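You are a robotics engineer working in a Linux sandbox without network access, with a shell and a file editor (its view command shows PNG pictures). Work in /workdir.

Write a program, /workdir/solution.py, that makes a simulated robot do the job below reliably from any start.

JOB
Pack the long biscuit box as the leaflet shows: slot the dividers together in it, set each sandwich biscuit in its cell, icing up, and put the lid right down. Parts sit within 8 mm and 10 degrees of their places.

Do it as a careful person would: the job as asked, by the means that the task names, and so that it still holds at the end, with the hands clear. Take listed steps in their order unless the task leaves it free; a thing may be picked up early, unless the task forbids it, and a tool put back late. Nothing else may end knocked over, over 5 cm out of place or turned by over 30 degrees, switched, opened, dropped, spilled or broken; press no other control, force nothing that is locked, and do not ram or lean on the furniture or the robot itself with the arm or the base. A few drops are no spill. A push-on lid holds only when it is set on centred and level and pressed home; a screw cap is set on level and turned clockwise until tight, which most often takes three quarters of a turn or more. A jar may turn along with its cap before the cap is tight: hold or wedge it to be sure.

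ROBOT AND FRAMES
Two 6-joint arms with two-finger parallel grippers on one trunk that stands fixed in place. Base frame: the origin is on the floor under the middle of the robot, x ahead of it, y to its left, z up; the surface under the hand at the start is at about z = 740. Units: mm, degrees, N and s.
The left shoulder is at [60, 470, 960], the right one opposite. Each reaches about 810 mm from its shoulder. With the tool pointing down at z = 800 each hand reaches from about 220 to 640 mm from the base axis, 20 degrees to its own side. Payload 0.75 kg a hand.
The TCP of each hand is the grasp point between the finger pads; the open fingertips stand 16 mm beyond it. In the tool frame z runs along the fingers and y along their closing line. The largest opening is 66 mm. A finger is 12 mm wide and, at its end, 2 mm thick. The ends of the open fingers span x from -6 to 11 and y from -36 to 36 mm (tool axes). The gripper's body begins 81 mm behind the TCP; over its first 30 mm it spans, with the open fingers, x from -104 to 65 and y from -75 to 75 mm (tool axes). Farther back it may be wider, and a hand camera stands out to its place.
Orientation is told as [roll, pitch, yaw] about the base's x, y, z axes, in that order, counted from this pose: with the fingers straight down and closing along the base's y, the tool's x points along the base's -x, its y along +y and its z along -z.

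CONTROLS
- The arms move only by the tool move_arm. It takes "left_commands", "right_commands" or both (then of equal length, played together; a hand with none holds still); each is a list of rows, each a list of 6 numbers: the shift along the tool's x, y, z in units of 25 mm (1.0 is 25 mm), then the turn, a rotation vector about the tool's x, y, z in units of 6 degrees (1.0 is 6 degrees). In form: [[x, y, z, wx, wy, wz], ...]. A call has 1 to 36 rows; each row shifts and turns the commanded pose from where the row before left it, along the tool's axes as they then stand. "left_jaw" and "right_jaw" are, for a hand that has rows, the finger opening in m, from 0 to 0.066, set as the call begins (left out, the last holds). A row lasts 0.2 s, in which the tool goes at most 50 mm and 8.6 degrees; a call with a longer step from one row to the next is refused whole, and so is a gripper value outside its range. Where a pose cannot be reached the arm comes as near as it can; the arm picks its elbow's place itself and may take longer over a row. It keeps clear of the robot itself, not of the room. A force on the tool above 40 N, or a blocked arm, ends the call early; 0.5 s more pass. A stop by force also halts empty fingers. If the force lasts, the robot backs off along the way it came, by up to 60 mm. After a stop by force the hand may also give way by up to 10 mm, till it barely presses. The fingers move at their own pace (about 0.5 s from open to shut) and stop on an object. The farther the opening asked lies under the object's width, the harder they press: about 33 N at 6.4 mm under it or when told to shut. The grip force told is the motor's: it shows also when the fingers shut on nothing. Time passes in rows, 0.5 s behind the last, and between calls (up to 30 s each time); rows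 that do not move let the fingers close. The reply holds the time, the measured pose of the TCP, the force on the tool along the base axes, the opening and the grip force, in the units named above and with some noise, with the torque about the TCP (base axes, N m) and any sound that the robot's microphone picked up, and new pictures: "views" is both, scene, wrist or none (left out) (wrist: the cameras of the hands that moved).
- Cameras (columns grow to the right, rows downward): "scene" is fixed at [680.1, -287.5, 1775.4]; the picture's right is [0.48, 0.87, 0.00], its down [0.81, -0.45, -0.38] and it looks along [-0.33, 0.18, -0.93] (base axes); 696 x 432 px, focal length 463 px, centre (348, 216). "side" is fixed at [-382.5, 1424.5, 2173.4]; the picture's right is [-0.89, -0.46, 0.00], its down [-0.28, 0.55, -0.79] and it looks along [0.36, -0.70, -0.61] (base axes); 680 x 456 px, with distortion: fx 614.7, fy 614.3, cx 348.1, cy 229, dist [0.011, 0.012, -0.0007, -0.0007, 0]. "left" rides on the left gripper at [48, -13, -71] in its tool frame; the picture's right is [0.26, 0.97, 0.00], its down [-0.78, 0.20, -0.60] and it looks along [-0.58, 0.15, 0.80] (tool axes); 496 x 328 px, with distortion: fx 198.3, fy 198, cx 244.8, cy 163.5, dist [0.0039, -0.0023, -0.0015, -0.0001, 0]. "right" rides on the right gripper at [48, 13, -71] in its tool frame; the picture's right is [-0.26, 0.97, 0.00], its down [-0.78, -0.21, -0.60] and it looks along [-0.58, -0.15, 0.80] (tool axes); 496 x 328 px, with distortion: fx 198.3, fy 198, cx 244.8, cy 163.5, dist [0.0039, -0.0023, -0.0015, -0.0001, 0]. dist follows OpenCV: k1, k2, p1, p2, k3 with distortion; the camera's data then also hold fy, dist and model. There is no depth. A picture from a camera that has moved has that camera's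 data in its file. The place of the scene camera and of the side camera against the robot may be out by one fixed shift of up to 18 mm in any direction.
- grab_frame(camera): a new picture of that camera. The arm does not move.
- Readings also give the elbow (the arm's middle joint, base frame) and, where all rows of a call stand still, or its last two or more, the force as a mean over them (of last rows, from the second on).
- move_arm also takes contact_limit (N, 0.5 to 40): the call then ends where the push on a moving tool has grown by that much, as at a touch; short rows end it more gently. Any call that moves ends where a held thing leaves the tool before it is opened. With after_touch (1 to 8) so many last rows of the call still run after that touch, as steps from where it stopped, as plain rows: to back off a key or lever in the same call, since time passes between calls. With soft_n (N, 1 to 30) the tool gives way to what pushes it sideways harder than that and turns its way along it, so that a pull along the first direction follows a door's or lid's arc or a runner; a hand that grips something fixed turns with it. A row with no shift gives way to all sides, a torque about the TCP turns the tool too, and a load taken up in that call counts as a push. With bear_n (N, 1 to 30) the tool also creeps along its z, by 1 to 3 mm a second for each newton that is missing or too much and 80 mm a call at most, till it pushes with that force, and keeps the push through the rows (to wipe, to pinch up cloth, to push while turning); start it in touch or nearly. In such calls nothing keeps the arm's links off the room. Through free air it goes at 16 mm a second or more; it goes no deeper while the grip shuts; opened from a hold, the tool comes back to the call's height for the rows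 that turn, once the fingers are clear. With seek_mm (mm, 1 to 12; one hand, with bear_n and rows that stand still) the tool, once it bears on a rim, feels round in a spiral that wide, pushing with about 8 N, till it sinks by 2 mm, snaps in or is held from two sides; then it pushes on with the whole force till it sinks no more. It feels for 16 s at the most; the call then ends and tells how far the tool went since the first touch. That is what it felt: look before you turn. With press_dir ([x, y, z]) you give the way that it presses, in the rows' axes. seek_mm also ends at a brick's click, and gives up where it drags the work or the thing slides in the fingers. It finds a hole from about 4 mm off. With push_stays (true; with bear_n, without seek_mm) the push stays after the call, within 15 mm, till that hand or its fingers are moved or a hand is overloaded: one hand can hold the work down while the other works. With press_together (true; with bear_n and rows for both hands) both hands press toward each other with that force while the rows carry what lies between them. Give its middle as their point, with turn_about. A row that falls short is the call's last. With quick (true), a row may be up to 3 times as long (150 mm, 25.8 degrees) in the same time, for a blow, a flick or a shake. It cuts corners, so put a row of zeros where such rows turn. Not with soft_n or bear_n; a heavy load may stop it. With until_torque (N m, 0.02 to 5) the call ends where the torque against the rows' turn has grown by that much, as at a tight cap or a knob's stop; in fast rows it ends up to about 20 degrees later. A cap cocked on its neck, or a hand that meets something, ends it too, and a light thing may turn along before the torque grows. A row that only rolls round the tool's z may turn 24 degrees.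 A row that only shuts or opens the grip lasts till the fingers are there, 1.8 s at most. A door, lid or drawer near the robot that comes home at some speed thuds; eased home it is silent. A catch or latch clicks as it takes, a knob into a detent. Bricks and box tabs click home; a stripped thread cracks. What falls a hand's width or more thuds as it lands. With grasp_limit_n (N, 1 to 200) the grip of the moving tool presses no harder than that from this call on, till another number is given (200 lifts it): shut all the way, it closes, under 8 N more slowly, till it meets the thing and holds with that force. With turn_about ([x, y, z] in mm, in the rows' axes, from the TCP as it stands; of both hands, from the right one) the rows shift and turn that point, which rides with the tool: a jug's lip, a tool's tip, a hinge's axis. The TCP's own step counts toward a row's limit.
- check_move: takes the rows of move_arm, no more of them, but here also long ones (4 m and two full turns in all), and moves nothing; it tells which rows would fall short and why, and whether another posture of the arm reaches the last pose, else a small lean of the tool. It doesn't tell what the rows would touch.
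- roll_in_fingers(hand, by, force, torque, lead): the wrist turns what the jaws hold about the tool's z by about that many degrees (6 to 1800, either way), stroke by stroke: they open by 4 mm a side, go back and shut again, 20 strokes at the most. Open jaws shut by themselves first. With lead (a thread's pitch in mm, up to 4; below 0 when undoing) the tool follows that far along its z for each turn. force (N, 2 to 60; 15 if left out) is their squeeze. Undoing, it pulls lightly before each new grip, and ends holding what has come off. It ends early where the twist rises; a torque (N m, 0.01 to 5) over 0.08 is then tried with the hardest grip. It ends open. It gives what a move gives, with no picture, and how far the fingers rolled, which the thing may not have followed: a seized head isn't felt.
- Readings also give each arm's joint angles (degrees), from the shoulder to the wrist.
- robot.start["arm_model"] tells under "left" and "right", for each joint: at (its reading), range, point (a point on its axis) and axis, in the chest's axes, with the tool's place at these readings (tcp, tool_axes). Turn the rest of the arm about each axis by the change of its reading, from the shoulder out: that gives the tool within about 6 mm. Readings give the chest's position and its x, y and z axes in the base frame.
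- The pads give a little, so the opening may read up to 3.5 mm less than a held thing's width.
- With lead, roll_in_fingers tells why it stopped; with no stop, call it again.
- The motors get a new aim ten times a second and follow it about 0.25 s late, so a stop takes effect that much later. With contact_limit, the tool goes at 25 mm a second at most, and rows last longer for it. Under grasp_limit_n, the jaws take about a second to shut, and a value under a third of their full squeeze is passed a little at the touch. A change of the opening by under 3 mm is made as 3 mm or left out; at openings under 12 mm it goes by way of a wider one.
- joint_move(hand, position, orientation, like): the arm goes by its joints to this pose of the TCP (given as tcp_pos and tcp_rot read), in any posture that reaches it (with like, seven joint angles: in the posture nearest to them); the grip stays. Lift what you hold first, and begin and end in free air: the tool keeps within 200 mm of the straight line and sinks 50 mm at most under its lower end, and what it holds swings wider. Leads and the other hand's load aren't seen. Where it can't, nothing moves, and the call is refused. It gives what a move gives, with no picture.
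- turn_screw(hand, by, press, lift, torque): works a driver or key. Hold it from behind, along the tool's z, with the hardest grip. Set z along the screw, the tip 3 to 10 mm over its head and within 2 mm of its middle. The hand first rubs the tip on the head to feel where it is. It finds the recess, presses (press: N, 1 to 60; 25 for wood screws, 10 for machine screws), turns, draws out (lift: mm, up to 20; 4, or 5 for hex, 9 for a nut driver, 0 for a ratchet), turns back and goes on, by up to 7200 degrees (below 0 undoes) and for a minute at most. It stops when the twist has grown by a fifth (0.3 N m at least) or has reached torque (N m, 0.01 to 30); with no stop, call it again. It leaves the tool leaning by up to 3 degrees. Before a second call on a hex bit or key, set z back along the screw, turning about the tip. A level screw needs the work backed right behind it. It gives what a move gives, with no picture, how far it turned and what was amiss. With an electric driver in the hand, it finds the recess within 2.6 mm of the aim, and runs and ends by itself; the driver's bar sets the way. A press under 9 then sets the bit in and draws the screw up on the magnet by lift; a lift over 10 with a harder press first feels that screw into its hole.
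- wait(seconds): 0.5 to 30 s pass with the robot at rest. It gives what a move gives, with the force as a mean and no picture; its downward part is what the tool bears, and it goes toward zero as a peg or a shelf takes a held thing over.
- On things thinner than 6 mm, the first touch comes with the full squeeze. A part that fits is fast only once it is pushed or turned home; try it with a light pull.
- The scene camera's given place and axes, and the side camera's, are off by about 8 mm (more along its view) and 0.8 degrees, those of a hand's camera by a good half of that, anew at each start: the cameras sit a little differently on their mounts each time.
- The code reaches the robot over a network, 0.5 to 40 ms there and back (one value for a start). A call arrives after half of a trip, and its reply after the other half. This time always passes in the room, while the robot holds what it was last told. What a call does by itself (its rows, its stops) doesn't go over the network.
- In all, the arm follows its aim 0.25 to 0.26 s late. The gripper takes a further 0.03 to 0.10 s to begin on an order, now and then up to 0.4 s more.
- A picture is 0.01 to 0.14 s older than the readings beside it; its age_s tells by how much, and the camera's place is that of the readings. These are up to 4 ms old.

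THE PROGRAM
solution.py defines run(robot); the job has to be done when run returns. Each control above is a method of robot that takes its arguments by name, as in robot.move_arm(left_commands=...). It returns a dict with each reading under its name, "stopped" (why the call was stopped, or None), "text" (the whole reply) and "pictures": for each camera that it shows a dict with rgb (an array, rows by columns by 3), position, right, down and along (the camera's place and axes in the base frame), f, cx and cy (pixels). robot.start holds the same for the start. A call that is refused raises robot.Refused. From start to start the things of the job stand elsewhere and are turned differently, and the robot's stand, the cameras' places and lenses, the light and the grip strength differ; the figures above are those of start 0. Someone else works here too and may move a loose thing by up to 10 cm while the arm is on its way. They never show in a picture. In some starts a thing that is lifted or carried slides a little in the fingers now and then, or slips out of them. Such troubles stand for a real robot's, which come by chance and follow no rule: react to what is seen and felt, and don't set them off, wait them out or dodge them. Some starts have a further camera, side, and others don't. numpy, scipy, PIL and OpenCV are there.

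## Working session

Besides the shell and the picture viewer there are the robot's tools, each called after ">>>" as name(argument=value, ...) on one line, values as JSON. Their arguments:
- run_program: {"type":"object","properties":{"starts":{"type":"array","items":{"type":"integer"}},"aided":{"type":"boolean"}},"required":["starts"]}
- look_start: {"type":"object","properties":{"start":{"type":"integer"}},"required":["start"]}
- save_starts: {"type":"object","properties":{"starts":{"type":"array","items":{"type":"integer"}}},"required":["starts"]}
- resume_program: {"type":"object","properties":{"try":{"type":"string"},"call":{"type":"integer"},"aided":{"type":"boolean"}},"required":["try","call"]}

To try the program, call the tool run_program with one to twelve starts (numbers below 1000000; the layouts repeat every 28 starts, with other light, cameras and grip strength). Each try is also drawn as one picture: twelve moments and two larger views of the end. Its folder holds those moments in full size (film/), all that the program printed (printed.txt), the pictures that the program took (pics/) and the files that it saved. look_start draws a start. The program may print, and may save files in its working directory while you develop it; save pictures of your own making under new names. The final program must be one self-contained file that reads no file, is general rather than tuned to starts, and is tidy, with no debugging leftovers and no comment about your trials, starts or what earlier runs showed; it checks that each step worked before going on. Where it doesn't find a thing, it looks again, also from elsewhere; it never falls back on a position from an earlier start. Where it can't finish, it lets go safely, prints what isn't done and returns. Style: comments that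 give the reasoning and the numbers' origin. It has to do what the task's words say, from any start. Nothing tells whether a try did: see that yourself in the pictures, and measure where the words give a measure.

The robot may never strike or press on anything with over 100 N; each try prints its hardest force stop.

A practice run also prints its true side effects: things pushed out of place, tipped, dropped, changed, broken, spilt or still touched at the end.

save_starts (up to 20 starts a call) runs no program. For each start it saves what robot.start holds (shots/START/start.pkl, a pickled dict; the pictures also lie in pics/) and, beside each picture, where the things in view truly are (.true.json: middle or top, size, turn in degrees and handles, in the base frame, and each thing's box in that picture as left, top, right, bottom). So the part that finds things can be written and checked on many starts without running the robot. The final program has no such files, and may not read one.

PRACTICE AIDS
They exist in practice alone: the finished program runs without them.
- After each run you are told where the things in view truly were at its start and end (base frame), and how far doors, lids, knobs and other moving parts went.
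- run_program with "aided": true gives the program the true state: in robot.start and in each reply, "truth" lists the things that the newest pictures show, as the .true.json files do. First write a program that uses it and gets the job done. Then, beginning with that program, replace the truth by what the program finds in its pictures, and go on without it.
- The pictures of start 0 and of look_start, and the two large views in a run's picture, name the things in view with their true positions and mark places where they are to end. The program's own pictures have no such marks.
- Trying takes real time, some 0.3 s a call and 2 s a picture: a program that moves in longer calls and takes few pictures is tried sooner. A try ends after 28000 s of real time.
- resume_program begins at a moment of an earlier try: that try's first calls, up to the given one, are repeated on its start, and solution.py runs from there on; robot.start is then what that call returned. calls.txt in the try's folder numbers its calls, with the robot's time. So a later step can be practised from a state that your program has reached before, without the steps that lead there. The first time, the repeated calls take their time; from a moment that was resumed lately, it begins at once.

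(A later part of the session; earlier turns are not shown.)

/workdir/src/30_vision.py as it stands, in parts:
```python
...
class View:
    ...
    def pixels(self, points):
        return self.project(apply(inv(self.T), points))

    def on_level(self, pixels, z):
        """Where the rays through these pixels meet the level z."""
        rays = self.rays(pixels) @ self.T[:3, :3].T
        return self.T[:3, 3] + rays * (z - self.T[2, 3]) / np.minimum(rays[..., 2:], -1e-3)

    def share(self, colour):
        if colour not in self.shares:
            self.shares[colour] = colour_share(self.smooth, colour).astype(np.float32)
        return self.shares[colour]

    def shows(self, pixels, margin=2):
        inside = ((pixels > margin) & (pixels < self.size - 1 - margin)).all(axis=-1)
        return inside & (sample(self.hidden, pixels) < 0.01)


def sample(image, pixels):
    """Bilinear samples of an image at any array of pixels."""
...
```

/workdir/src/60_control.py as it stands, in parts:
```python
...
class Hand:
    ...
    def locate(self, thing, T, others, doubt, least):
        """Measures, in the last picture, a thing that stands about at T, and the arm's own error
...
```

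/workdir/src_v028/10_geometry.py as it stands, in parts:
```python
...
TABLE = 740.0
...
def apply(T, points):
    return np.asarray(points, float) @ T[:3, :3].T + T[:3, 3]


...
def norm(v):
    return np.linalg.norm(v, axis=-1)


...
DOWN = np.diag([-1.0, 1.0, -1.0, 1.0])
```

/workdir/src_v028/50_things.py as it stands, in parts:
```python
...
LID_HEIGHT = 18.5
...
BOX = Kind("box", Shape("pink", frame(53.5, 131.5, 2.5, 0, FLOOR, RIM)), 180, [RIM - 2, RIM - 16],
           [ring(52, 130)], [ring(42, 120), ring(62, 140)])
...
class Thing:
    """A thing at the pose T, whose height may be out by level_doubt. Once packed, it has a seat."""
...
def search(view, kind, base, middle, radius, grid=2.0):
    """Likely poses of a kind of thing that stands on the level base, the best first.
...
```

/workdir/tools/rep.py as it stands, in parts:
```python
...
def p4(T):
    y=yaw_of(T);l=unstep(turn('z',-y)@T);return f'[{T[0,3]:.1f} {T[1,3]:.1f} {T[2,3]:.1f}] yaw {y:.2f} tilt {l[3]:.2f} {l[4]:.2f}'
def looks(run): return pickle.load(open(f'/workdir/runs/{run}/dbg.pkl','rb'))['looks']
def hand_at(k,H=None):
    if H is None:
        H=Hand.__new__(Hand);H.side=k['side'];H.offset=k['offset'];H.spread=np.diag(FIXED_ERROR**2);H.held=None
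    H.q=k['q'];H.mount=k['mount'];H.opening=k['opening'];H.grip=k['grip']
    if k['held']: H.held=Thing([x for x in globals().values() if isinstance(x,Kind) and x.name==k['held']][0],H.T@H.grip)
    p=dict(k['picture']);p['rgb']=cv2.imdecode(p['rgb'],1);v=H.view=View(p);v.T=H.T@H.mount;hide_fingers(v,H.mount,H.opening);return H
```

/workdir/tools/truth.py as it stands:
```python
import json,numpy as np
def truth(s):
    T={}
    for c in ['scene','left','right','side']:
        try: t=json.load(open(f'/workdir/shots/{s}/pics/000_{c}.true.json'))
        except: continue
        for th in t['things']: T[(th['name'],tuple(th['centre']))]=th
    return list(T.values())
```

```bash
cd /workdir && cat tools/debug.py tools/sum.sh tools/ed.py tools/rep.py tools/build.sh; sed -n 1,200p tools/mock.py; ls runs | tail -30
```

```text
# ---- debug ----
import pickle, os, sys, time
np.set_printoptions(suppress=True,precision=2,linewidth=200)
_fit=fit_outline;DBG=dict(n=0,tag='',ims={},on=True)
def _draw(view,placed,others,label,sc=1.5):
    im=cv2.resize((255*(view.rgb[...,::-1]/255)**.8).astype(np.uint8),None,fx=sc,fy=sc,interpolation=cv2.INTER_CUBIC)
    for i,(s,T) in enumerate(placed):
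        p,t=s.outline(view,T,others+placed[:i]+placed[i+1:])
        if not len(p): continue
        px,out=normals(view,T,p,t);off,cl=find_edges(view,s.colour,px,out,2)
        for (u,v),o,c in zip(px,off,cl): cv2.circle(im,(int((u+.5)*sc),int((v+.5)*sc)),1,(0,255,0) if c>.25 and abs(o)<1 else (255,0,0),-1)
    im=im[::-1,::-1].copy();cv2.putText(im,label,(4,18),0,.55,(0,255,255),1);return im
_LOG=open('log.txt','w');_robot=[None]
def log(*a): print(*a,file=_LOG,flush=True)
def fit_outline(view,place,sigma,others=lambda x:[],reaches=(12,6,3,2),start=None):
    f=_fit(view,place,sigma,others,reaches,start);pl=place(f.x)
    if pl[0][0].colour!='dark':
        DBG['n']+=1;name=[k.name for k in globals().values() if isinstance(k,Kind) and k.shape is pl[0][0]]
        label=f"{DBG['n']} {sys._getframe(1).f_code.co_name} {name[0] if name else ''} m{f.matched} s{f.share:.2f}"
        log('   fit',label,'pic',DBG.get('pic'),'' if len(f.x)==10 else f.x)
        DBG['ims'][DBG['n']]=cv2.imencode('.jpg',_draw(view,pl,others(f.x),label),[1,85])[1]
    return f
_look=Hand.look
def look(self):
    v=_look(self);DBG['pic']=DBG.get('pic',0)+1
    DBG.setdefault('looks',[]).append(dict(side=self.side,q=self.q,offset=self.offset,mount=self.mount,opening=self.opening,grip=self.grip,held=self.held and self.held.kind.name,time=self.reply.get('time'),
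        picture={k:(cv2.imencode('.png',np.asarray(x,np.uint8))[1] if k=='rgb' else x) for k,x in self.reply['pictures'][self.side].items()}))
    log(f"look {DBG['pic']} {self.side} t={self.reply.get('time')} open {self.opening}",p4(self.T@shift(z=TIP)@DOWN));return v
Hand.look=look
_loc=Hand.locate
def locate(self,thing,*a,**k):
    r=_loc(self,thing,*a,**k)
    if r: log('      ->',thing.kind.name,p4(thing.T),'off',self.offset)
    return r
Hand.locate=locate
_play=Hand.play
def play(self,*a,**k):
    r=_play(self,*a,**k)
    if not r: log('PLAY STOPPED',self.reply['stopped'],[l for l in self.reply['text'].split('\n') if 'reach' in l])
    s=[l for l in self.reply['text'].split('\n') if any(w in l for w in('sound','heard','thud','click','crack'))]
    if s: log('SOUND',self.reply['time'],s)
    return r
Hand.play=play
_move=Hand.move
def move(self,*goals,**k):
    q0,T0,lag=self.q,self.T,np.c_[self.sag,TRAIL];r=_move(self,*goals,**k);g=goals[-1]
    DBG.setdefault('moves',[]).append(dict(side=self.side,q0=q0,q=self.q,aim=self.aim,want=joints(self.side,g)-self.offset,lag=lag,k=k,T0=T0,T=self.T,goal=g,held=self.held and self.held.kind.name,by=sys._getframe(1).f_code.co_name))
    tip=lambda T:apply(T,(0,0,TIP))
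    log('      mv',self.side[0],'by',tip(g)-tip(T0),'err',tip(self.T)-tip(g),'str',round(stretch(self.side,g)),'sag',self.sag);return r
Hand.move=move
_shut=Hand.shut
def shut(self,*a,**k):
    _shut(self,*a,**k);log('shut',self.side,self.opening,self.reply[self.side+'_grip_force'],p4(self.T@shift(z=TIP)@DOWN))
Hand.shut=shut
_insp=Table.inspect
def inspect(self,hand,*a,**k):
    r=_insp(self,hand,*a,**k);log('   IN BOX',hand.held.kind.name,p4(r));return r
Table.inspect=inspect
_meas=Table.measure
def measure(self,hand,part,*a,**k):
    r=_meas(self,hand,part,*a,**k);log('   MEASURED',part.kind.name,None if r is None else p4(inv(part.seat)@r));return r
Table.measure=measure
_ti=Trouble.__init__
def ti(self,*a): log('TROUBLE',*a);_ti(self,*a)
Trouble.__init__=ti
def p4(T):
    y=yaw_of(T);l=unstep(turn('z',-y)@T);return f'[{T[0,3]:.1f} {T[1,3]:.1f} {T[2,3]:.1f}] yaw {y:.2f} tilt {l[3]:.2f} {l[4]:.2f}'
_run=run
def run(robot):
    try: _run(robot)
    except Exception:
        import traceback;log(traceback.format_exc());print(traceback.format_exc()[-600:])
    finally: pickle.dump(DBG,open('dbg.pkl','wb'))
#!/bin/bash
# sum.sh run... : condensed log
for r in "$@"; do echo "== $r"; grep 'IN BOX\|MEASURED\|TROUBLE\|SOUND\|STOPPED\|^shut\|Error' /workdir/runs/$r/log.txt | cut -c1-110 | sed 's/ divider//; s/ biscuit//; s/   IN BOX/IN/; s/   MEASURED/=>/; s/^shut \([a-z]\)[a-z]* \([0-9.]* [0-9.]*\).*/shut \1 \2/; s/ yaw//; s/ tilt//'; done
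def sub(f,a,b):
    f='/workdir/src/'+f+'.py' if '/' not in f else f
    s=open(f).read();assert s.count(a)==1,(f,s.count(a),a);open(f,'w').write(s.replace(a,b))
"replay helpers: exec this, then H=hand_at(run,n)"
import glob,pickle,sys
for f in sorted(glob.glob('/workdir/src/[1-8]*.py')): exec(open(f).read())
_s=open('/workdir/tools/dev.py').read();exec(_s[_s.index('np.set_print'):]);exec(open('/workdir/tools/truth.py').read())
def p4(T):
    y=yaw_of(T);l=unstep(turn('z',-y)@T);return f'[{T[0,3]:.1f} {T[1,3]:.1f} {T[2,3]:.1f}] yaw {y:.2f} tilt {l[3]:.2f} {l[4]:.2f}'
def looks(run): return pickle.load(open(f'/workdir/runs/{run}/dbg.pkl','rb'))['looks']
def hand_at(k,H=None):
    if H is None:
        H=Hand.__new__(Hand);H.side=k['side'];H.offset=k['offset'];H.spread=np.diag(FIXED_ERROR**2);H.held=None
    H.q=k['q'];H.mount=k['mount'];H.opening=k['opening'];H.grip=k['grip']
    if k['held']: H.held=Thing([x for x in globals().values() if isinstance(x,Kind) and x.name==k['held']][0],H.T@H.grip)
    p=dict(k['picture']);p['rgb']=cv2.imdecode(p['rgb'],1);v=H.view=View(p);v.T=H.T@H.mount;hide_fingers(v,H.mount,H.opening);return H
#!/bin/bash
# build.sh [extra files...] : concatenates the library and the given files into solution.py
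cd /workdir; cat "$@" > solution.py; python3 -m py_compile solution.py && wc -l solution.py
"""Kinematic stand-in: python3 tools/mock.py start [seed]; runs solution.py in /workdir/runs/mock<start>"""
import sys,os,pickle,time
start=int(sys.argv[1]);seed=int(sys.argv[2]) if len(sys.argv)>2 else 0
src=open('/workdir/solution.py').read();exec(open('/workdir/tools/truth.py').read())
d=f'/workdir/runs/mock{start}';os.makedirs(d,exist_ok=True);os.chdir(d)
G={'__name__':'sol'};exec(compile(src,'solution.py','exec'),G);globals().update({k:v for k,v in G.items() if not k.startswith('__')})
rng=np.random.default_rng(seed+start)
COL=dict(pink=(220,135,150),card=(225,225,215),rose=(230,145,172),green=(130,185,150),lilac=(165,140,205),dark=(30,28,27),wood=(180,133,85),gold=(200,155,80),blue=(100,135,160),tray=(190,183,165),bake=(150,100,50),floor=(110,90,80))
class O:
    def __init__(s,kind,T): s.kind,s.T=kind,T
def sol(colour,solids): return (colour,solids,Shape('x',solids,spacing=500).planes)
class Mock:
    class Refused(Exception): pass
    def __init__(s):
        st=pickle.load(open(f'/workdir/shots/{start}/start.pkl','rb'));T=truth(start);s.st=st;s.t=0;s.calls=0;s.pics=0
        s.obj=[]
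        for t in T:
            k={'long biscuit box':BOX,'long divider':LONG,'short divider':SHORT}.get(t['name']) or {'h':HEART,'f':FLOWER,'r':ROUND}[t['name'][0]]
            s.obj.append(O(k,flat(*t['centre'][:2],t['foot_top_z'][0],t['yaw']+(0 if k is SHORT else 90))))
        s.box=[o for o in s.obj if o.kind is BOX][0];b=s.box.T
        import json;l=json.load(open('/workdir/tools/lids.json'))[str(start%28)];s.obj.append(O(LID,flat(max(l[0],b[0,3]+140),l[1],TABLE,0)))
        sh=[o.T for o in s.obj if o.kind is SHORT];s.mat=flat(*np.mean([x[:2,3] for x in sh],0),TABLE,wrap(yaw_of(sh[0]),180))
        bi=[o.T for o in s.obj if o.kind in(HEART,FLOWER,ROUND)];s.tray=flat(*np.mean([x[:2,3] for x in bi],0),TABLE,yaw_of(bi[0]))
        s.edge=b[0,3]-130
        s.solids={}
        for k in(BOX,LID,LONG,SHORT):
            s.solids[k]=[(k.shape.colour,[k.shape.corners[8*i:8*i+8] for i in range(len(k.shape.corners)//8)],k.shape.planes)]
        s.solids[BOX].append(sol('gold',[block(-51,51,-129,129,0,FLOOR)]))
        s.solids[LID].append(sol('card',[block(-57.3,57.3,-7.5,7.5,18,19),block(-18,18,-26,26,19,30),block(-15,15,-23,23,19,33)]))
        for k in(HEART,FLOWER,ROUND): s.solids[k]=[sol('bake',[k.shape.corners*(.8,.8,.97)])]
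        s.static=[(s.mat,sol('blue',[block(-200,70,-140,140,0,6)])),(s.tray,sol('tray',[block(-130,155,-105,105,0,4)]))]
        s.a={}
        for side in('left','right'):
            R=pose(st[side+'_tcp_pos'],Rotation.from_euler('xyz',st[side+'_tcp_rot'],degrees=True).as_matrix())@DOWN;v=View(st['pictures'][side]);nom=inv(R)@v.T
            s.a[side]=dict(cmd=R,q=joints(side,R),off=rng.normal(size=6)*FIXED_ERROR*.7,nom=nom,mount=nom@step(rng.normal(size=6)*(3,3,3,.3,.3,.3)),jaw=66.,held=None,rays=v.rays(np.stack(np.meshgrid(np.arange(992)/2-.25,np.arange(656)/2-.25),-1)).astype(np.float32),v=v)
        s.start=s.reply();s.start['pictures']=st['pictures'];s.start['left_joint angles']=s.start['right_joint angles']=[0]*7;s.hook=None
    def true(s,side): a=s.a[side];return forward(side,a['q']+a['off']+VARYING_ERROR*np.sin(a['q']/25))
    def reply(s,text='',stopped=None):
        r=dict(time=round(s.t,1),text=text,stopped=stopped,pictures={})
        for side,a in s.a.items():
            T=forward(side,a['q']);r[side+'_tcp_pos']=T[:3,3].round(1).tolist();r[side+'_tcp_rot']=Rotation.from_matrix((T@DOWN)[:3,:3]).as_euler('xyz',degrees=True).round(1).tolist();r[side+'_opening']=a['jaw'];r[side+'_grip_force']=5.;r[side+'_contact_force']=[0,0,0]
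        return r
    def render(s,side):
        s.pics+=1;a=s.a[side];v=a['v'];H=s.true(side);C=H@a['mount'];rays=a['rays'];w=rays@C[:3,:3].T.astype(np.float32)
        z=((TABLE-C[2,3])/np.minimum(w[...,2],-1e-3)).astype(np.float32);im=np.where((C[0,3]+z*w[...,0]>s.edge)[...,None],np.float32(COL['wood']),np.float32(COL['floor']))
        items=s.static+[(o.T,p) for o in s.obj for p in s.solids[o.kind]]+[(H,sol('dark',[on_finger(p,k,a['jaw']) for p in(WEDGE,KNUCKLE) for k in(1,-1)]))]
        for T,(col,solids,planes) in items:
            U=inv(C)@T;eye=inv(U)[:3,3]
            for pts,pl in zip(solids,planes):
                P=apply(U,pts)
                if P[:,2].max()<2: continue
                P[:,2]=np.maximum(P[:,2],2);px=v.project(P)*2;lo=np.clip(px.min(0)-8,0,(992,656)).astype(int);hi=np.clip(px.max(0)+8,0,(992,656)).astype(int)
                if (hi<=lo).any(): continue
                sl=np.s_[lo[1]:hi[1],lo[0]:hi[0]];rate=rays[sl]@(pl[:,:3]@U[:3,:3].T).T.astype(np.float32);rate[rate==0]=1e-9
                t=(-(pl[:,:3]@eye+pl[:,3])).astype(np.float32)/rate;e=np.where(rate<0,t,-1e9);k=e.argmax(-1);e=e.max(-1);hit=(e<np.where(rate>0,t,1e9).min(-1))&(e>0)&(e<z[sl])
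                z[sl][hit]=e[hit];im[sl][hit]=np.float32(COL[col])*(.75+.25*np.abs((pl[:,:3]@T[:3,:3].T)[:,2]))[k[hit]][:,None]
        for o in s.obj:
            if o.kind in(HEART,FLOWER,ROUND):
                P=apply(inv(C)@o.T,o.kind.shape.points)
                if P[:,2].min()<10 or o.T[:3,2]@(C[:3,3]-o.T[:3,3])<25: continue
                m=np.zeros(z.shape,np.uint8);cv2.fillPoly(m,[((v.project(P)*2+.5)*8).astype(np.int32)],1,shift=3);m=cv2.erode(m,np.ones((2,2),np.uint8))>0
                U=inv(C)@o.T;dz=(U[:3,2]@apply(U,(0,0,BISCUIT_HEIGHT)))/(rays[m]@U[:3,2]);ok=dz<z[m]+.5;mm=m.copy();mm[m]=ok;im[mm]=COL[o.kind.shape.colour];z[mm]=dz[ok]
        im=cv2.GaussianBlur(cv2.resize(im,(496,328),interpolation=cv2.INTER_AREA),(0,0),.5)+rng.normal(size=(328,496,3))*2
        N=forward(side,a['q'])@a['nom'];p=dict(s.st['pictures'][side]);p.update(rgb=im.clip(0,255).astype(np.uint8),position=N[:3,3],right=N[:3,0],down=N[:3,1],along=N[:3,2]);return p
    def joint_move(s,hand,position,orientation,like=None):
        a=s.a[hand];a['cmd']=pose(position)@DOWN;a['q']=joints(hand,a['cmd'])-SAG*.5;return s.reply()
    def wait(s,seconds): s.t+=seconds;return s.reply()
    def grab_frame(s,camera): return dict(pictures={camera:s.render(camera) if camera in s.a else s.st['pictures'][camera]})
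    def drop(s,a):
        o=a['held'];a['held']=None;r=inv(s.box.T)@o.T;inside=(np.abs(r[:2,3])<(52,130)).all() and o is not s.box
        z=TABLE+(((RIM-16.5 if abs(yaw_of(r))<5 else RIM) if o.kind is LID else FLOOR) if inside else 4*(np.abs(apply(inv(s.tray),o.T[:3,3])[:2]-(12,0))<(142,105)).all())
        if o.T[2,3]-z>14 or o.T[2,3]-z<-7: print('MOCK release',o.kind.name,'from',round(o.T[2,3]-z,1))
        o.T=flat(o.T[0,3],o.T[1,3],z,yaw_of(o.T))
    def move_arm(s,views=None,**k):
        s.calls+=1;text=''
        for side,a in s.a.items():
            rows=k.get(side+'_commands')
            if not rows: continue
            assert 1<=len(rows)<=36
            if side+'_jaw' in k:
                j=k[side+'_jaw']*1000;assert 0<=j<=66.001;H=s.true(side)
                if a['held'] and j>a['jaw']: s.drop(a)
                if not a['held'] and j<a['jaw']:
                    for o in s.obj:
                        U=inv(o.T)@H;pts=apply(U,[(1.7,y,TIP-3) for y in np.arange(-a['jaw']/2,a['jaw']/2,.25)]);ins=np.zeros(len(pts),bool)
                        for pl in (o.kind.shape.planes if o.kind is not LID else s.solids[LID][1][2][2:]): ins|=((pts@pl[:,:3].T+pl[:,3])<0).all(1)
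                        if ins.any() and ins.sum()*.25>j:
                            mid=pts[ins].mean(0);G=inv(U)
                            if o.kind in(LONG,SHORT,BOX): G=about((1.7,0,TIP-3),turn('z',-wrap(np.degrees(np.arctan2(G[1,0],G[0,0])),90)))@G
                            G=shift(y=-apply(G,mid)[1])@G;a['held']=o;a['grip']=G;j=ins.sum()*.25-1;break
                if not a['held'] or j>=a['jaw'] or 'grip' in a: a['jaw']=j if j>0 or not a['held'] else a['jaw']
            for n,row in enumerate(rows):
                r=np.array(row)*(25,25,25,6,6,6)
                if norm(r[:3])>50 or norm(r[3:])>8.6: raise s.Refused('row too long')
                a['cmd']=a['cmd']@step(r);aim=joints(side,a['cmd']);s.t+=.2
                if stretch(side,a['cmd'])>605.5 or (aim<JOINT_RANGE[:,0]).any() or (aim>JOINT_RANGE[:,1]).any() or np.abs(aim-a['q']).max()>60:
                    text='out of reach';print('MOCK out of reach',side,aim,a['q']);a['cmd']=forward(side,a['q']);break
                ld=np.ones(6);ld[1]=apart(a['cmd'],pose(SHOULDER[side]))/480;w=ld*TRAIL*np.abs(1+.2*rng.normal(size=6));a['q']=np.clip(a['q'],aim-SAG*ld-w,aim-SAG*ld+w)
                H=s.true(side)
                if a['held'] and a['held'].kind is LID and (H@a['grip'])[2,3]<TABLE+17.9 and apart(H,s.box.T)<30:
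                    U=shift(z=TABLE+17.9-(H@a['grip'])[2,3])@H;a['q']=a['q']+joints(side,U)-joints(side,H);H=s.true(side)
                if a['held']:
                    o=a['held'];old=o.T;o.T=H@a['grip']
                    if o is s.box:
                        for p in s.obj:
                            if p is not o and (np.abs((inv(old)@p.T)[:2,3])<(52,130)).all(): p.T=o.T@inv(old)@p.T
                low=apply(H,[(0,0,TIP),(65,75,-81),(65,-75,-81),(-104,75,-81),(-104,-75,-81)])[:,2]
                if low[0]<TABLE or low[1:].min()<TABLE+RIM: print('MOCK low',side,low)
                if norm(s.true('left')[:3,3]-s.true('right')[:3,3])<200 and s.calls>2: print('MOCK hands close')
            s.t+=.5
        if s.hook: s.hook(s)
        r=s.reply(text)
        if views: r['pictures']={side:s.render(side) for side in s.a if k.get(side+'_commands')}
        return r
m=Mock();t0=time.time()
if len(sys.argv)>3: exec(open(sys.argv[3]).read())
G['run'](m)
B=inv(m.box.T);out=[]
for o in m.obj:
    r=B@o.T
    if o is not m.box: out.append(f"{o.kind.name[:2]}({r[0,3]:.0f},{r[1,3]:.0f},{wrap(yaw_of(r),o.kind.period or 1e-6):.0f})" if (np.abs(r[:2,3])<(52,130)).all() else o.kind.name[:2]+'-')
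print(f'mock {start}: t={m.t:.0f} calls={m.calls} pics={m.pics} real={time.time()-t0:.0f}',' '.join(out))
028_start67
028_start69
028_start70
028_start71
028_start73
028_start74
028_start77
028_start78
028_start80
029_start100
029_start104
029_start107
029_start109
029_start110
029_start111
029_start87
029_start90
029_start91
029_start92
029_start94
029_start96
mock0
mock1
mock17
mock18
mock19
mock22
mock3
mock5
mock9
```

```bash
cd /workdir && for r in 029_start92 029_start94 029_start87; do echo $r; grep '^shut' runs/$r/log.txt | awk '{printf "%s:%s/%s  ", substr($2,1,1),$3,$4}'; echo; done; grep -n -i 'jaw.*0\.0[,}]\|grasp' runs/029_start92/calls.txt | head -12 | cut -c1-200; head -5 runs/029_start92/calls.txt | cut -c1-300; cat runs/029_start92/printed.txt | tail -20
```

```text
029_start92
r:0.8/32.7  r:1.1/33.9  r:1.1/33.5  r:0.8/33.2  r:0.8/33.3  l:28.1/4.6  l:29.4/3.8  r:0.9/29.7  l:30.8/3.1  l:33.6/2.2  r:30.2/2.9  l:28.1/4.3  r:29.8/3.9  l:31.0/3.1  l:28.7/4.4  l:30.8/3.4  l:27.2/4.0  r:0.8/33.0  l:27.9/4.7  r:28.3/4.1  r:45.2/22.0  
029_start94
r:0.9/33.8  r:0.9/33.1  r:0.9/33.4  r:0.9/32.9  r:0.9/32.7  r:30.3/3.8  l:30.3/4.0  l:31.3/4.3  l:30.1/4.6  r:32.5/4.7  l:30.3/4.4  r:30.8/4.5  l:29.2/5.2  r:30.9/3.5  r:29.6/5.1  r:30.1/4.6  r:29.8/4.4  
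029_start87
r:0.9/26.2  r:0.9/26.4  r:0.9/25.5  r:0.9/25.8  r:0.9/26.0  l:32.2/2.2  l:31.0/3.0  l:32.5/3.2  r:0.9/25.9  r:32.7/2.2  l:31.9/2.4  r:30.4/4.3  l:30.6/3.7  l:30.4/3.8  l:31.9/4.0  l:32.4/2.1  r:31.3/3.1  l:31.6/2.7  r:31.3/3.4  r:44.9/26.0  
1 1.9 s joint_move
2 3.3 s joint_move
3 5.9 s move_arm
4 6.6 s move_arm
5 10.4 s move_arm
Trouble: the box isn't where it was.
The box is packed and its lid is down.
```

```bash
cd /workdir && awk '/^look 63 /,/^look 70 /' runs/029_start94/log.txt | cut -c1-190 | head -70
```

```text
look 63 right t=518.5 open 66.0 [269.0 -20.8 783.1] yaw 59.74 tilt 0.60 0.70
   fit 158 locate flower m66 s0.92 pic 63 
      -> flower [268.8 -18.3 740.0] yaw -29.96 tilt 0.00 0.00 off [ 1.55  0.09  0.13 -2.38 -2.56 -0.93]
      mv r by [  1.11   4.83 -12.41] err [0.83 1.44 0.93] str 500 sag [ 0.05 -1.03 -0.61 -0.08 -0.15 -0.04]
      mv r by [-0.83 -1.44 -0.93] err [0.8  2.04 1.41] str 500 sag [ 0.04 -0.98 -0.59 -0.06 -0.04  0.03]
      mv r by [-0.8  -2.04 -1.41] err [-0.37  1.43  0.45] str 500 sag [ 0.03 -0.97 -0.59 -0.13  0.03  0.09]
      mv r by [ 0.37 -1.43 -0.45] err [-0.22  0.56  0.34] str 500 sag [ 0.02 -0.97 -0.57 -0.14  0.03  0.11]
      mv r by [  0.22  -0.56 -16.34] err [-0.96 -0.97 -1.25] str 499 sag [ 0.02 -0.97 -0.57 -0.14  0.03  0.11]
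shut right 30.8 4.5 [268.1 -18.7 749.7] yaw 60.22 tilt -0.02 0.24
      mv r by [ 0.    0.   51.32] err [-0.11 -1.8  -1.02] str 501 sag [ 0.02 -0.97 -0.57 -0.14  0.03  0.11]
      mv r by [ 115.   -187.42    0.74] err [-0.7  -0.36 -0.4 ] str 420 sag [ 0.03 -1.   -0.54 -0.18 -0.06  0.12]
look 64 right t=536.8 open 30.6 [382.5 -207.8 801.9] yaw 76.14 tilt 0.26 0.06
   fit 159 <genexpr> flower m60 s0.98 pic 64 [-3.72 -0.02 -1.77  0.15 -1.12  0.29]
   fit 160 <genexpr> flower m56 s0.92 pic 64 [-4.06 -0.07 -1.41  0.26 -2.    0.34]
   fit 161 locate box m325 s0.88 pic 64 
      -> box [377.8 -99.6 740.2] yaw -14.29 tilt 0.00 0.00 off [ 1.55 -0.13  0.01 -2.04 -2.48 -0.91]
   IN BOX flower [30.9 -100.6 51.5] yaw -0.06 tilt 1.29 0.22
      mv r by [-5.62 -1.88 -3.49] err [-0.   -1.59 -0.5 ] str 418 sag [ 0.1  -1.   -0.58 -0.22 -0.07  0.22]
look 65 right t=538.9 open 30.6 [376.0 -210.3 798.5] yaw 76.14 tilt 0.32 1.29
   fit 162 <genexpr> flower m59 s0.97 pic 65 [-0.38 -0.07  0.26  0.02 -0.63  0.03]
   fit 163 <genexpr> flower m61 s1.00 pic 65 [-0.85 -0.11  0.84 -0.02 -1.67  0.01]
   fit 164 locate box m316 s0.84 pic 65 
      -> box [377.0 -100.4 740.1] yaw -14.37 tilt 0.00 0.00 off [ 1.55 -0.14  0.03 -2.04 -2.29 -0.92]
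   IN BOX flower [25.9 -104.8 47.3] yaw 0.19 tilt 0.32 0.27
      mv r by [ 0.27  0.81 -9.3 ] err [ 0.34 -0.44  0.23] str 418 sag [ 0.13 -0.99 -0.59 -0.23 -0.06  0.3 ]
      mv r by [ -0.34   0.44 -24.15] err [-1.38  0.59  0.23] str 415 sag [ 0.13 -0.99 -0.59 -0.23 -0.06  0.3 ]
      mv r by [ 0.    0.   23.48] err [-0.17 -0.71  0.09] str 417 sag [ 0.13 -0.99 -0.59 -0.23 -0.06  0.3 ]
look 66 right t=548.6 open 65.6 [374.6 -208.9 789.7] yaw 75.99 tilt 0.27 1.59
   fit 165 locate box m448 s0.87 pic 66 
      -> box [378.7 -101.1 740.0] yaw -14.21 tilt 0.00 0.00 off [ 1.55 -0.24 -0.04 -2.58 -2.46 -0.89]
   fit 166 measure flower m12 s0.17 pic 66 [ 0.4   1.87  0.58 -0.18 -0.01  0.63]
   fit 167 measure flower m15 s0.21 pic 66 [-1.41 -2.77 -0.44  0.31 -0.29  1.34]
   MEASURED flower None
      mv r by [-12.05   0.85  53.48] err [-1.22 -0.86 -0.34] str 414 sag [ 0.12 -0.98 -0.63 -0.23 -0.12  0.33]
look 67 right t=553.1 open 65.6 [362.3 -209.1 842.8] yaw 0.01 tilt -0.16 0.52
   fit 168 locate box m216 s0.96 pic 67 
      -> box [378.8 -106.0 740.0] yaw -14.02 tilt 0.00 0.00 off [ 1.56 -0.4  -0.1  -2.7  -1.78 -0.92]
   fit 169 measure flower m23 s0.32 pic 67 [-0.99  2.49 -0.21 -0.38 -0.22 -0.14]
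   fit 170 measure flower m24 s0.33 pic 67 [-4.01  1.21 -0.56 -0.26 -0.7  -1.09]
   MEASURED flower None
      mv r by [  7.72 -13.11  -1.28] err [-0.49  1.36  0.37] str 409 sag [ 0.05 -0.94 -0.67 -0.21 -0.03  0.28]
look 68 right t=556.8 open 65.6 [369.4 -221.2 842.3] yaw 49.94 tilt 0.11 -0.49
   fit 171 locate box m357 s0.86 pic 68 
      -> box [380.2 -103.1 739.9] yaw -13.96 tilt 0.00 0.00 off [ 1.55 -0.26 -0.06 -2.91 -2.55 -0.94]
   fit 172 measure flower m18 s0.25 pic 68 [-0.87  1.96  0.44 -0.25 -0.21 -0.03]
   fit 173 measure flower m19 s0.26 pic 68 [-2.47 -1.74 -0.38  0.23 -0.45  0.19]
   MEASURED flower None
      mv r by [-2.6  19.22  0.76] err [-0.45 -1.07 -0.61] str 422 sag [ 0.06 -0.95 -0.69 -0.18 -0.06  0.21]
look 69 right t=561.7 open 65.6 [366.3 -202.7 841.9] yaw -35.55 tilt -0.55 0.53
   fit 174 locate box m233 s0.79 pic 69 
   fit 175 locate box m233 s0.79 pic 69 
   fit 176 locate box m95 s0.41 pic 69 
      -> box [378.2 -104.5 739.9] yaw -14.45 tilt 0.00 0.00 off [ 1.55 -0.16 -0.01 -2.23 -2.48 -0.92]
   fit 177 measure flower m28 s0.39 pic 69 [-0.28  2.64 -0.03 -0.3  -0.32 -1.99]
   fit 178 measure flower m30 s0.42 pic 69 [-3.27  3.2  -0.79 -0.68 -0.44 -1.56]
   MEASURED flower None
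TROUBLE the flower doesn't show in its place
      mv r by [-31.07   5.7   93.18] err [ 0.06 -0.8   0.34] str 434 sag [ 0.1  -0.95 -0.67 -0.21 -0.14  0.22]
look 70 right t=564.6 open 65.6 [335.5 -197.5 936.0] yaw -20.12 tilt -0.23 0.08
```

```bash
cd /workdir && cp -r src src_v029 && cat > tools/t40.py <<'E'
exec(open('/workdir/tools/rep.py').read())
L=looks('029_start107')
for n in range(5,11):
    k=L[n-1]
    if k['mount'] is None: print(n,'no mount');continue
    H=hand_at(k)
    print(n,k['side'],k['offset'],p4(H.T@DOWN))
    mid=H.view.on_level(np.array([248.,164]),TABLE)[:2]
    for score,T in search(H.view,BOX,TABLE,(380,-60),200)[:3]:
        ribbon = sample(H.view.share("card"), H.view.pixels(apply(T, [(x, 0, LID_HEIGHT) for x in range(-40, 41, 5)])))
        print('   ',round(float(score),2),p4(T),'rib',ribbon.mean().round(2),'vis',H.view.shows(H.view.pixels(apply(T, BOX.shape.points))).mean().round(2))
E
python3 tools/t40.py; awk '/^look 4 /,/^look 21 /' runs/029_start107/log.txt | grep -v '  mv ' | cut -c1-150
```

```text
5 left [0. 0. 0. 0. 0. 0.] [322.6 -83.0 911.7] yaw -39.86 tilt 0.19 -24.60
    0.47 [318.0 -140.0 740.0] yaw -12.51 tilt 0.00 0.00 rib 0.26 vis 0.54
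    0.36 [420.0 -156.0 740.0] yaw -12.51 tilt 0.00 0.00 rib 0.02 vis 0.92
    0.32 [514.0 -84.0 740.0] yaw 85.96 tilt 0.00 0.00 rib 0.0 vis 0.85
6 left [0. 0. 0. 0. 0. 0.] [256.2 -122.8 872.5] yaw -14.96 tilt 0.08 -39.60
7 left [0. 0. 0. 0. 0. 0.] [338.8 -67.6 917.0] yaw -50.03 tilt 0.28 -25.00
    0.51 [320.0 -138.0 740.0] yaw -10.90 tilt 0.00 0.00 rib 0.21 vis 0.62
    0.41 [420.0 -156.0 740.0] yaw -12.51 tilt 0.00 0.00 rib 0.04 vis 0.96
    0.37 [426.0 -132.0 740.0] yaw -12.51 tilt 0.00 0.00 rib 0.05 vis 0.98
8 left [0. 0. 0. 0. 0. 0.] [360.2 -9.1 936.4] yaw -25.13 tilt -0.20 -14.90
    0.53 [318.0 -132.0 740.0] yaw -10.90 tilt 0.00 0.00 rib 0.19 vis 0.48
    0.48 [418.0 -154.0 740.0] yaw -9.28 tilt 0.00 0.00 rib 0.06 vis 0.91
    0.46 [420.0 -132.0 740.0] yaw -9.28 tilt 0.00 0.00 rib 0.03 vis 0.91
9 left [0. 0. 0. 0. 0. 0.] [220.6 -36.1 941.0] yaw -10.08 tilt 0.20 -9.90
    0.26 [398.0 -156.0 740.0] yaw -12.51 tilt 0.00 0.00 rib 0.17 vis 0.71
    0.23 [456.0 -82.0 740.0] yaw 87.58 tilt 0.00 0.00 rib 0.01 vis 0.98
    0.22 [500.0 -84.0 740.0] yaw 85.96 tilt 0.00 0.00 rib 0.0 vis 1.0
10 left [0. 0. 0. 0. 0. 0.] [466.3 12.0 901.4] yaw -25.10 tilt 0.00 -29.80
    0.53 [422.0 -150.0 740.0] yaw -12.51 tilt 0.00 0.00 rib 0.0 vis 0.32
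    0.47 [430.0 -110.0 740.0] yaw -10.90 tilt 0.00 0.00 rib 0.0 vis 0.39
    0.46 [580.0 -154.0 740.0] yaw 0.40 tilt 0.00 0.00 rib 0.94 vis 0.87
look 4 right t=16.7 open 66.0 [401.5 -235.1 875.0] yaw 44.86 tilt -0.04 -0.15
   fit 4 locate box m306 s0.96 pic 4 
      -> box [423.3 -168.1 740.0] yaw -10.78 tilt 0.00 0.00 off [ 0.01 -0.41  0.02  1.08  0.95 -1.87]
look 5 left t=23.5 open 66.0 [328.6 -87.9 894.7] yaw -39.86 tilt 0.19 -24.60
look 6 left t=27.0 open 66.0 [267.7 -125.9 858.1] yaw -14.96 tilt 0.08 -39.60
look 7 left t=30.6 open 66.0 [343.9 -73.6 900.1] yaw -50.03 tilt 0.28 -25.00
look 8 left t=33.9 open 66.0 [364.5 -11.2 918.3] yaw -25.13 tilt -0.20 -14.90
look 9 left t=37.0 open 66.0 [223.8 -36.6 922.6] yaw -10.08 tilt 0.20 -9.90
look 10 left t=40.7 open 66.0 [474.7 8.1 885.2] yaw -25.10 tilt 0.00 -29.80
look 11 left t=44.9 open 66.0 [408.1 174.0 935.6] yaw 19.90 tilt -0.20 -0.20
look 12 left t=47.9 open 66.0 [258.9 174.3 936.1] yaw 20.10 tilt -0.20 -0.10
look 13 left t=51.7 open 66.0 [522.1 183.0 923.4] yaw 4.92 tilt 0.20 -9.70
look 14 left t=55.1 open 66.0 [407.4 404.9 937.1] yaw 19.90 tilt -0.10 -0.00
look 15 left t=58.1 open 66.0 [258.7 405.0 936.3] yaw 20.10 tilt -0.10 -0.20
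look 16 left t=61.9 open 66.0 [558.5 404.9 933.7] yaw 20.10 tilt 0.10 0.20
TROUBLE no box is to be seen
look 17 right t=67.8 open 66.0 [376.9 -116.3 933.7] yaw -20.10 tilt -0.40 0.20
   fit 5 locate box m414 s0.98 pic 17 
      -> box [421.5 -170.9 740.0] yaw -12.58 tilt 0.00 0.00 off [-0.02 -0.27 -0.16  1.13  0.64 -0.05]
look 18 right t=71.0 open 66.0 [398.7 -170.4 903.8] yaw -0.05 tilt 0.06 -0.24
   fit 6 locate box m409 s0.93 pic 18 
      -> box [423.2 -169.1 740.0] yaw -11.04 tilt 0.00 0.00 off [-0.03 -0.37 -0.05  1.23  0.81 -1.65]
look 19 right t=73.9 open 66.0 [423.0 -105.6 873.2] yaw -29.90 tilt -0.40 0.06
   fit 7 locate box m320 s0.92 pic 19 
      -> box [423.5 -168.7 740.0] yaw -10.93 tilt 0.00 0.00 off [-0.05 -0.38 -0.07  1.17  0.56 -1.84]
look 20 right t=78.2 open 66.0 [403.3 -236.7 875.7] yaw 45.05 tilt -0.17 -0.45
   fit 8 locate box m294 s0.94 pic 20 
      -> box [423.6 -168.7 740.0] yaw -10.72 tilt 0.00 0.00 off [-0.03 -0.37  0.01  1.05  0.91 -2.  ]
look 21 left t=84.9 open 66.0 [337.7 -80.7 896.8] yaw -44.86 tilt 0.19 -24.70
```

```bash
cd /workdir && cat > tools/t41.py <<'E'
exec(open('/workdir/tools/rep.py').read())
import os,re
for run in sorted(os.listdir('runs')):
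    if not run.startswith(sys.argv[1]): continue
    L=looks(run);tr=[t for t in truth(int(run.split('start')[1])%28) if t['name']=='long biscuit box'][0]['centre']
    out=[]
    for n in range(1,11):
        k=dict(L[n-1])
        if k['mount'] is None or k['held']: continue
        k['offset']=np.zeros(6)
        H=hand_at(k)
        for score,T in search(H.view,BOX,TABLE,(420,-130) if k['side']=='right' else tr[:2],200)[:4]:
            ribbon = sample(H.view.share("card"), H.view.pixels(apply(T, [(x, 0, LID_HEIGHT) for x in range(-40, 41, 5)])))
            vis=H.view.shows(H.view.pixels(apply(T, BOX.shape.points))).mean()
            if score>0.3 and ribbon.mean()<=.6 and vis>.7:
                H=hand_at(k);th=Thing(BOX,T)
                ok=H.locate(th,T,[],(25,25,.5,10),.72)
                d=norm(th.T[:2,3]-tr[:2])
                if score<=.5 or (ok and d>40): out.append(f"{n}:{score:.2f}{'+' if ok else '-'}{d:.0f}")
                if ok: break
    print(run,' '.join(out),flush=True)
E
(python3 tools/t41.py 028 > v/o1.txt 2>&1 &  python3 tools/t41.py 029 > v/o2.txt 2>&1; wait); cat v/o1.txt v/o2.txt
```

```text
028_start58 4:0.39-201
028_start60 4:0.48-125 4:0.42-25
028_start61 4:0.43-99 5:0.40+17 8:0.44+15
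028_start67 1:0.34-106 1:0.32-149 5:0.45-130 6:0.45+3 9:0.36-107
028_start69 3:0.44-108 10:0.40+45
028_start70 9:0.47-36
028_start71 5:0.35-111 8:0.49+17
028_start73 4:0.46-160 4:0.45-98 10:0.37+17
028_start74 4:0.49-34 8:0.37+8
028_start77 4:0.47-108 8:0.43-169 8:0.41-144 10:0.36+41
028_start78 2:0.45-40 3:0.49-113 5:0.37-245 9:0.43-109 10:0.46+12
028_start80 8:0.37-144 8:0.37-104 8:0.37-142
029_start100 4:0.45-110 5:0.49+4 6:0.49+9 7:0.43-35
029_start104 8:0.37-139 8:0.34-108
029_start107 4:0.41-106 5:0.36+13 7:0.41+11 8:0.48+12
029_start109 7:0.42-102 8:0.46-179 8:0.35-102
029_start110 4:0.37-102 5:0.46+10 6:0.40+13 8:0.42+10 10:0.43+10
029_start111 1:0.47-31 4:0.49-85 4:0.47-31
029_start87 
029_start90 4:0.39-102 4:0.34-109
029_start91 4:0.43-53 7:0.48-148
029_start92 9:0.36-104
029_start94 1:0.42-99 2:0.40-100 3:0.38-98 4:0.42-99 5:0.48-169 6:0.36-105 6:0.36-91
029_start96 5:0.49+6
```

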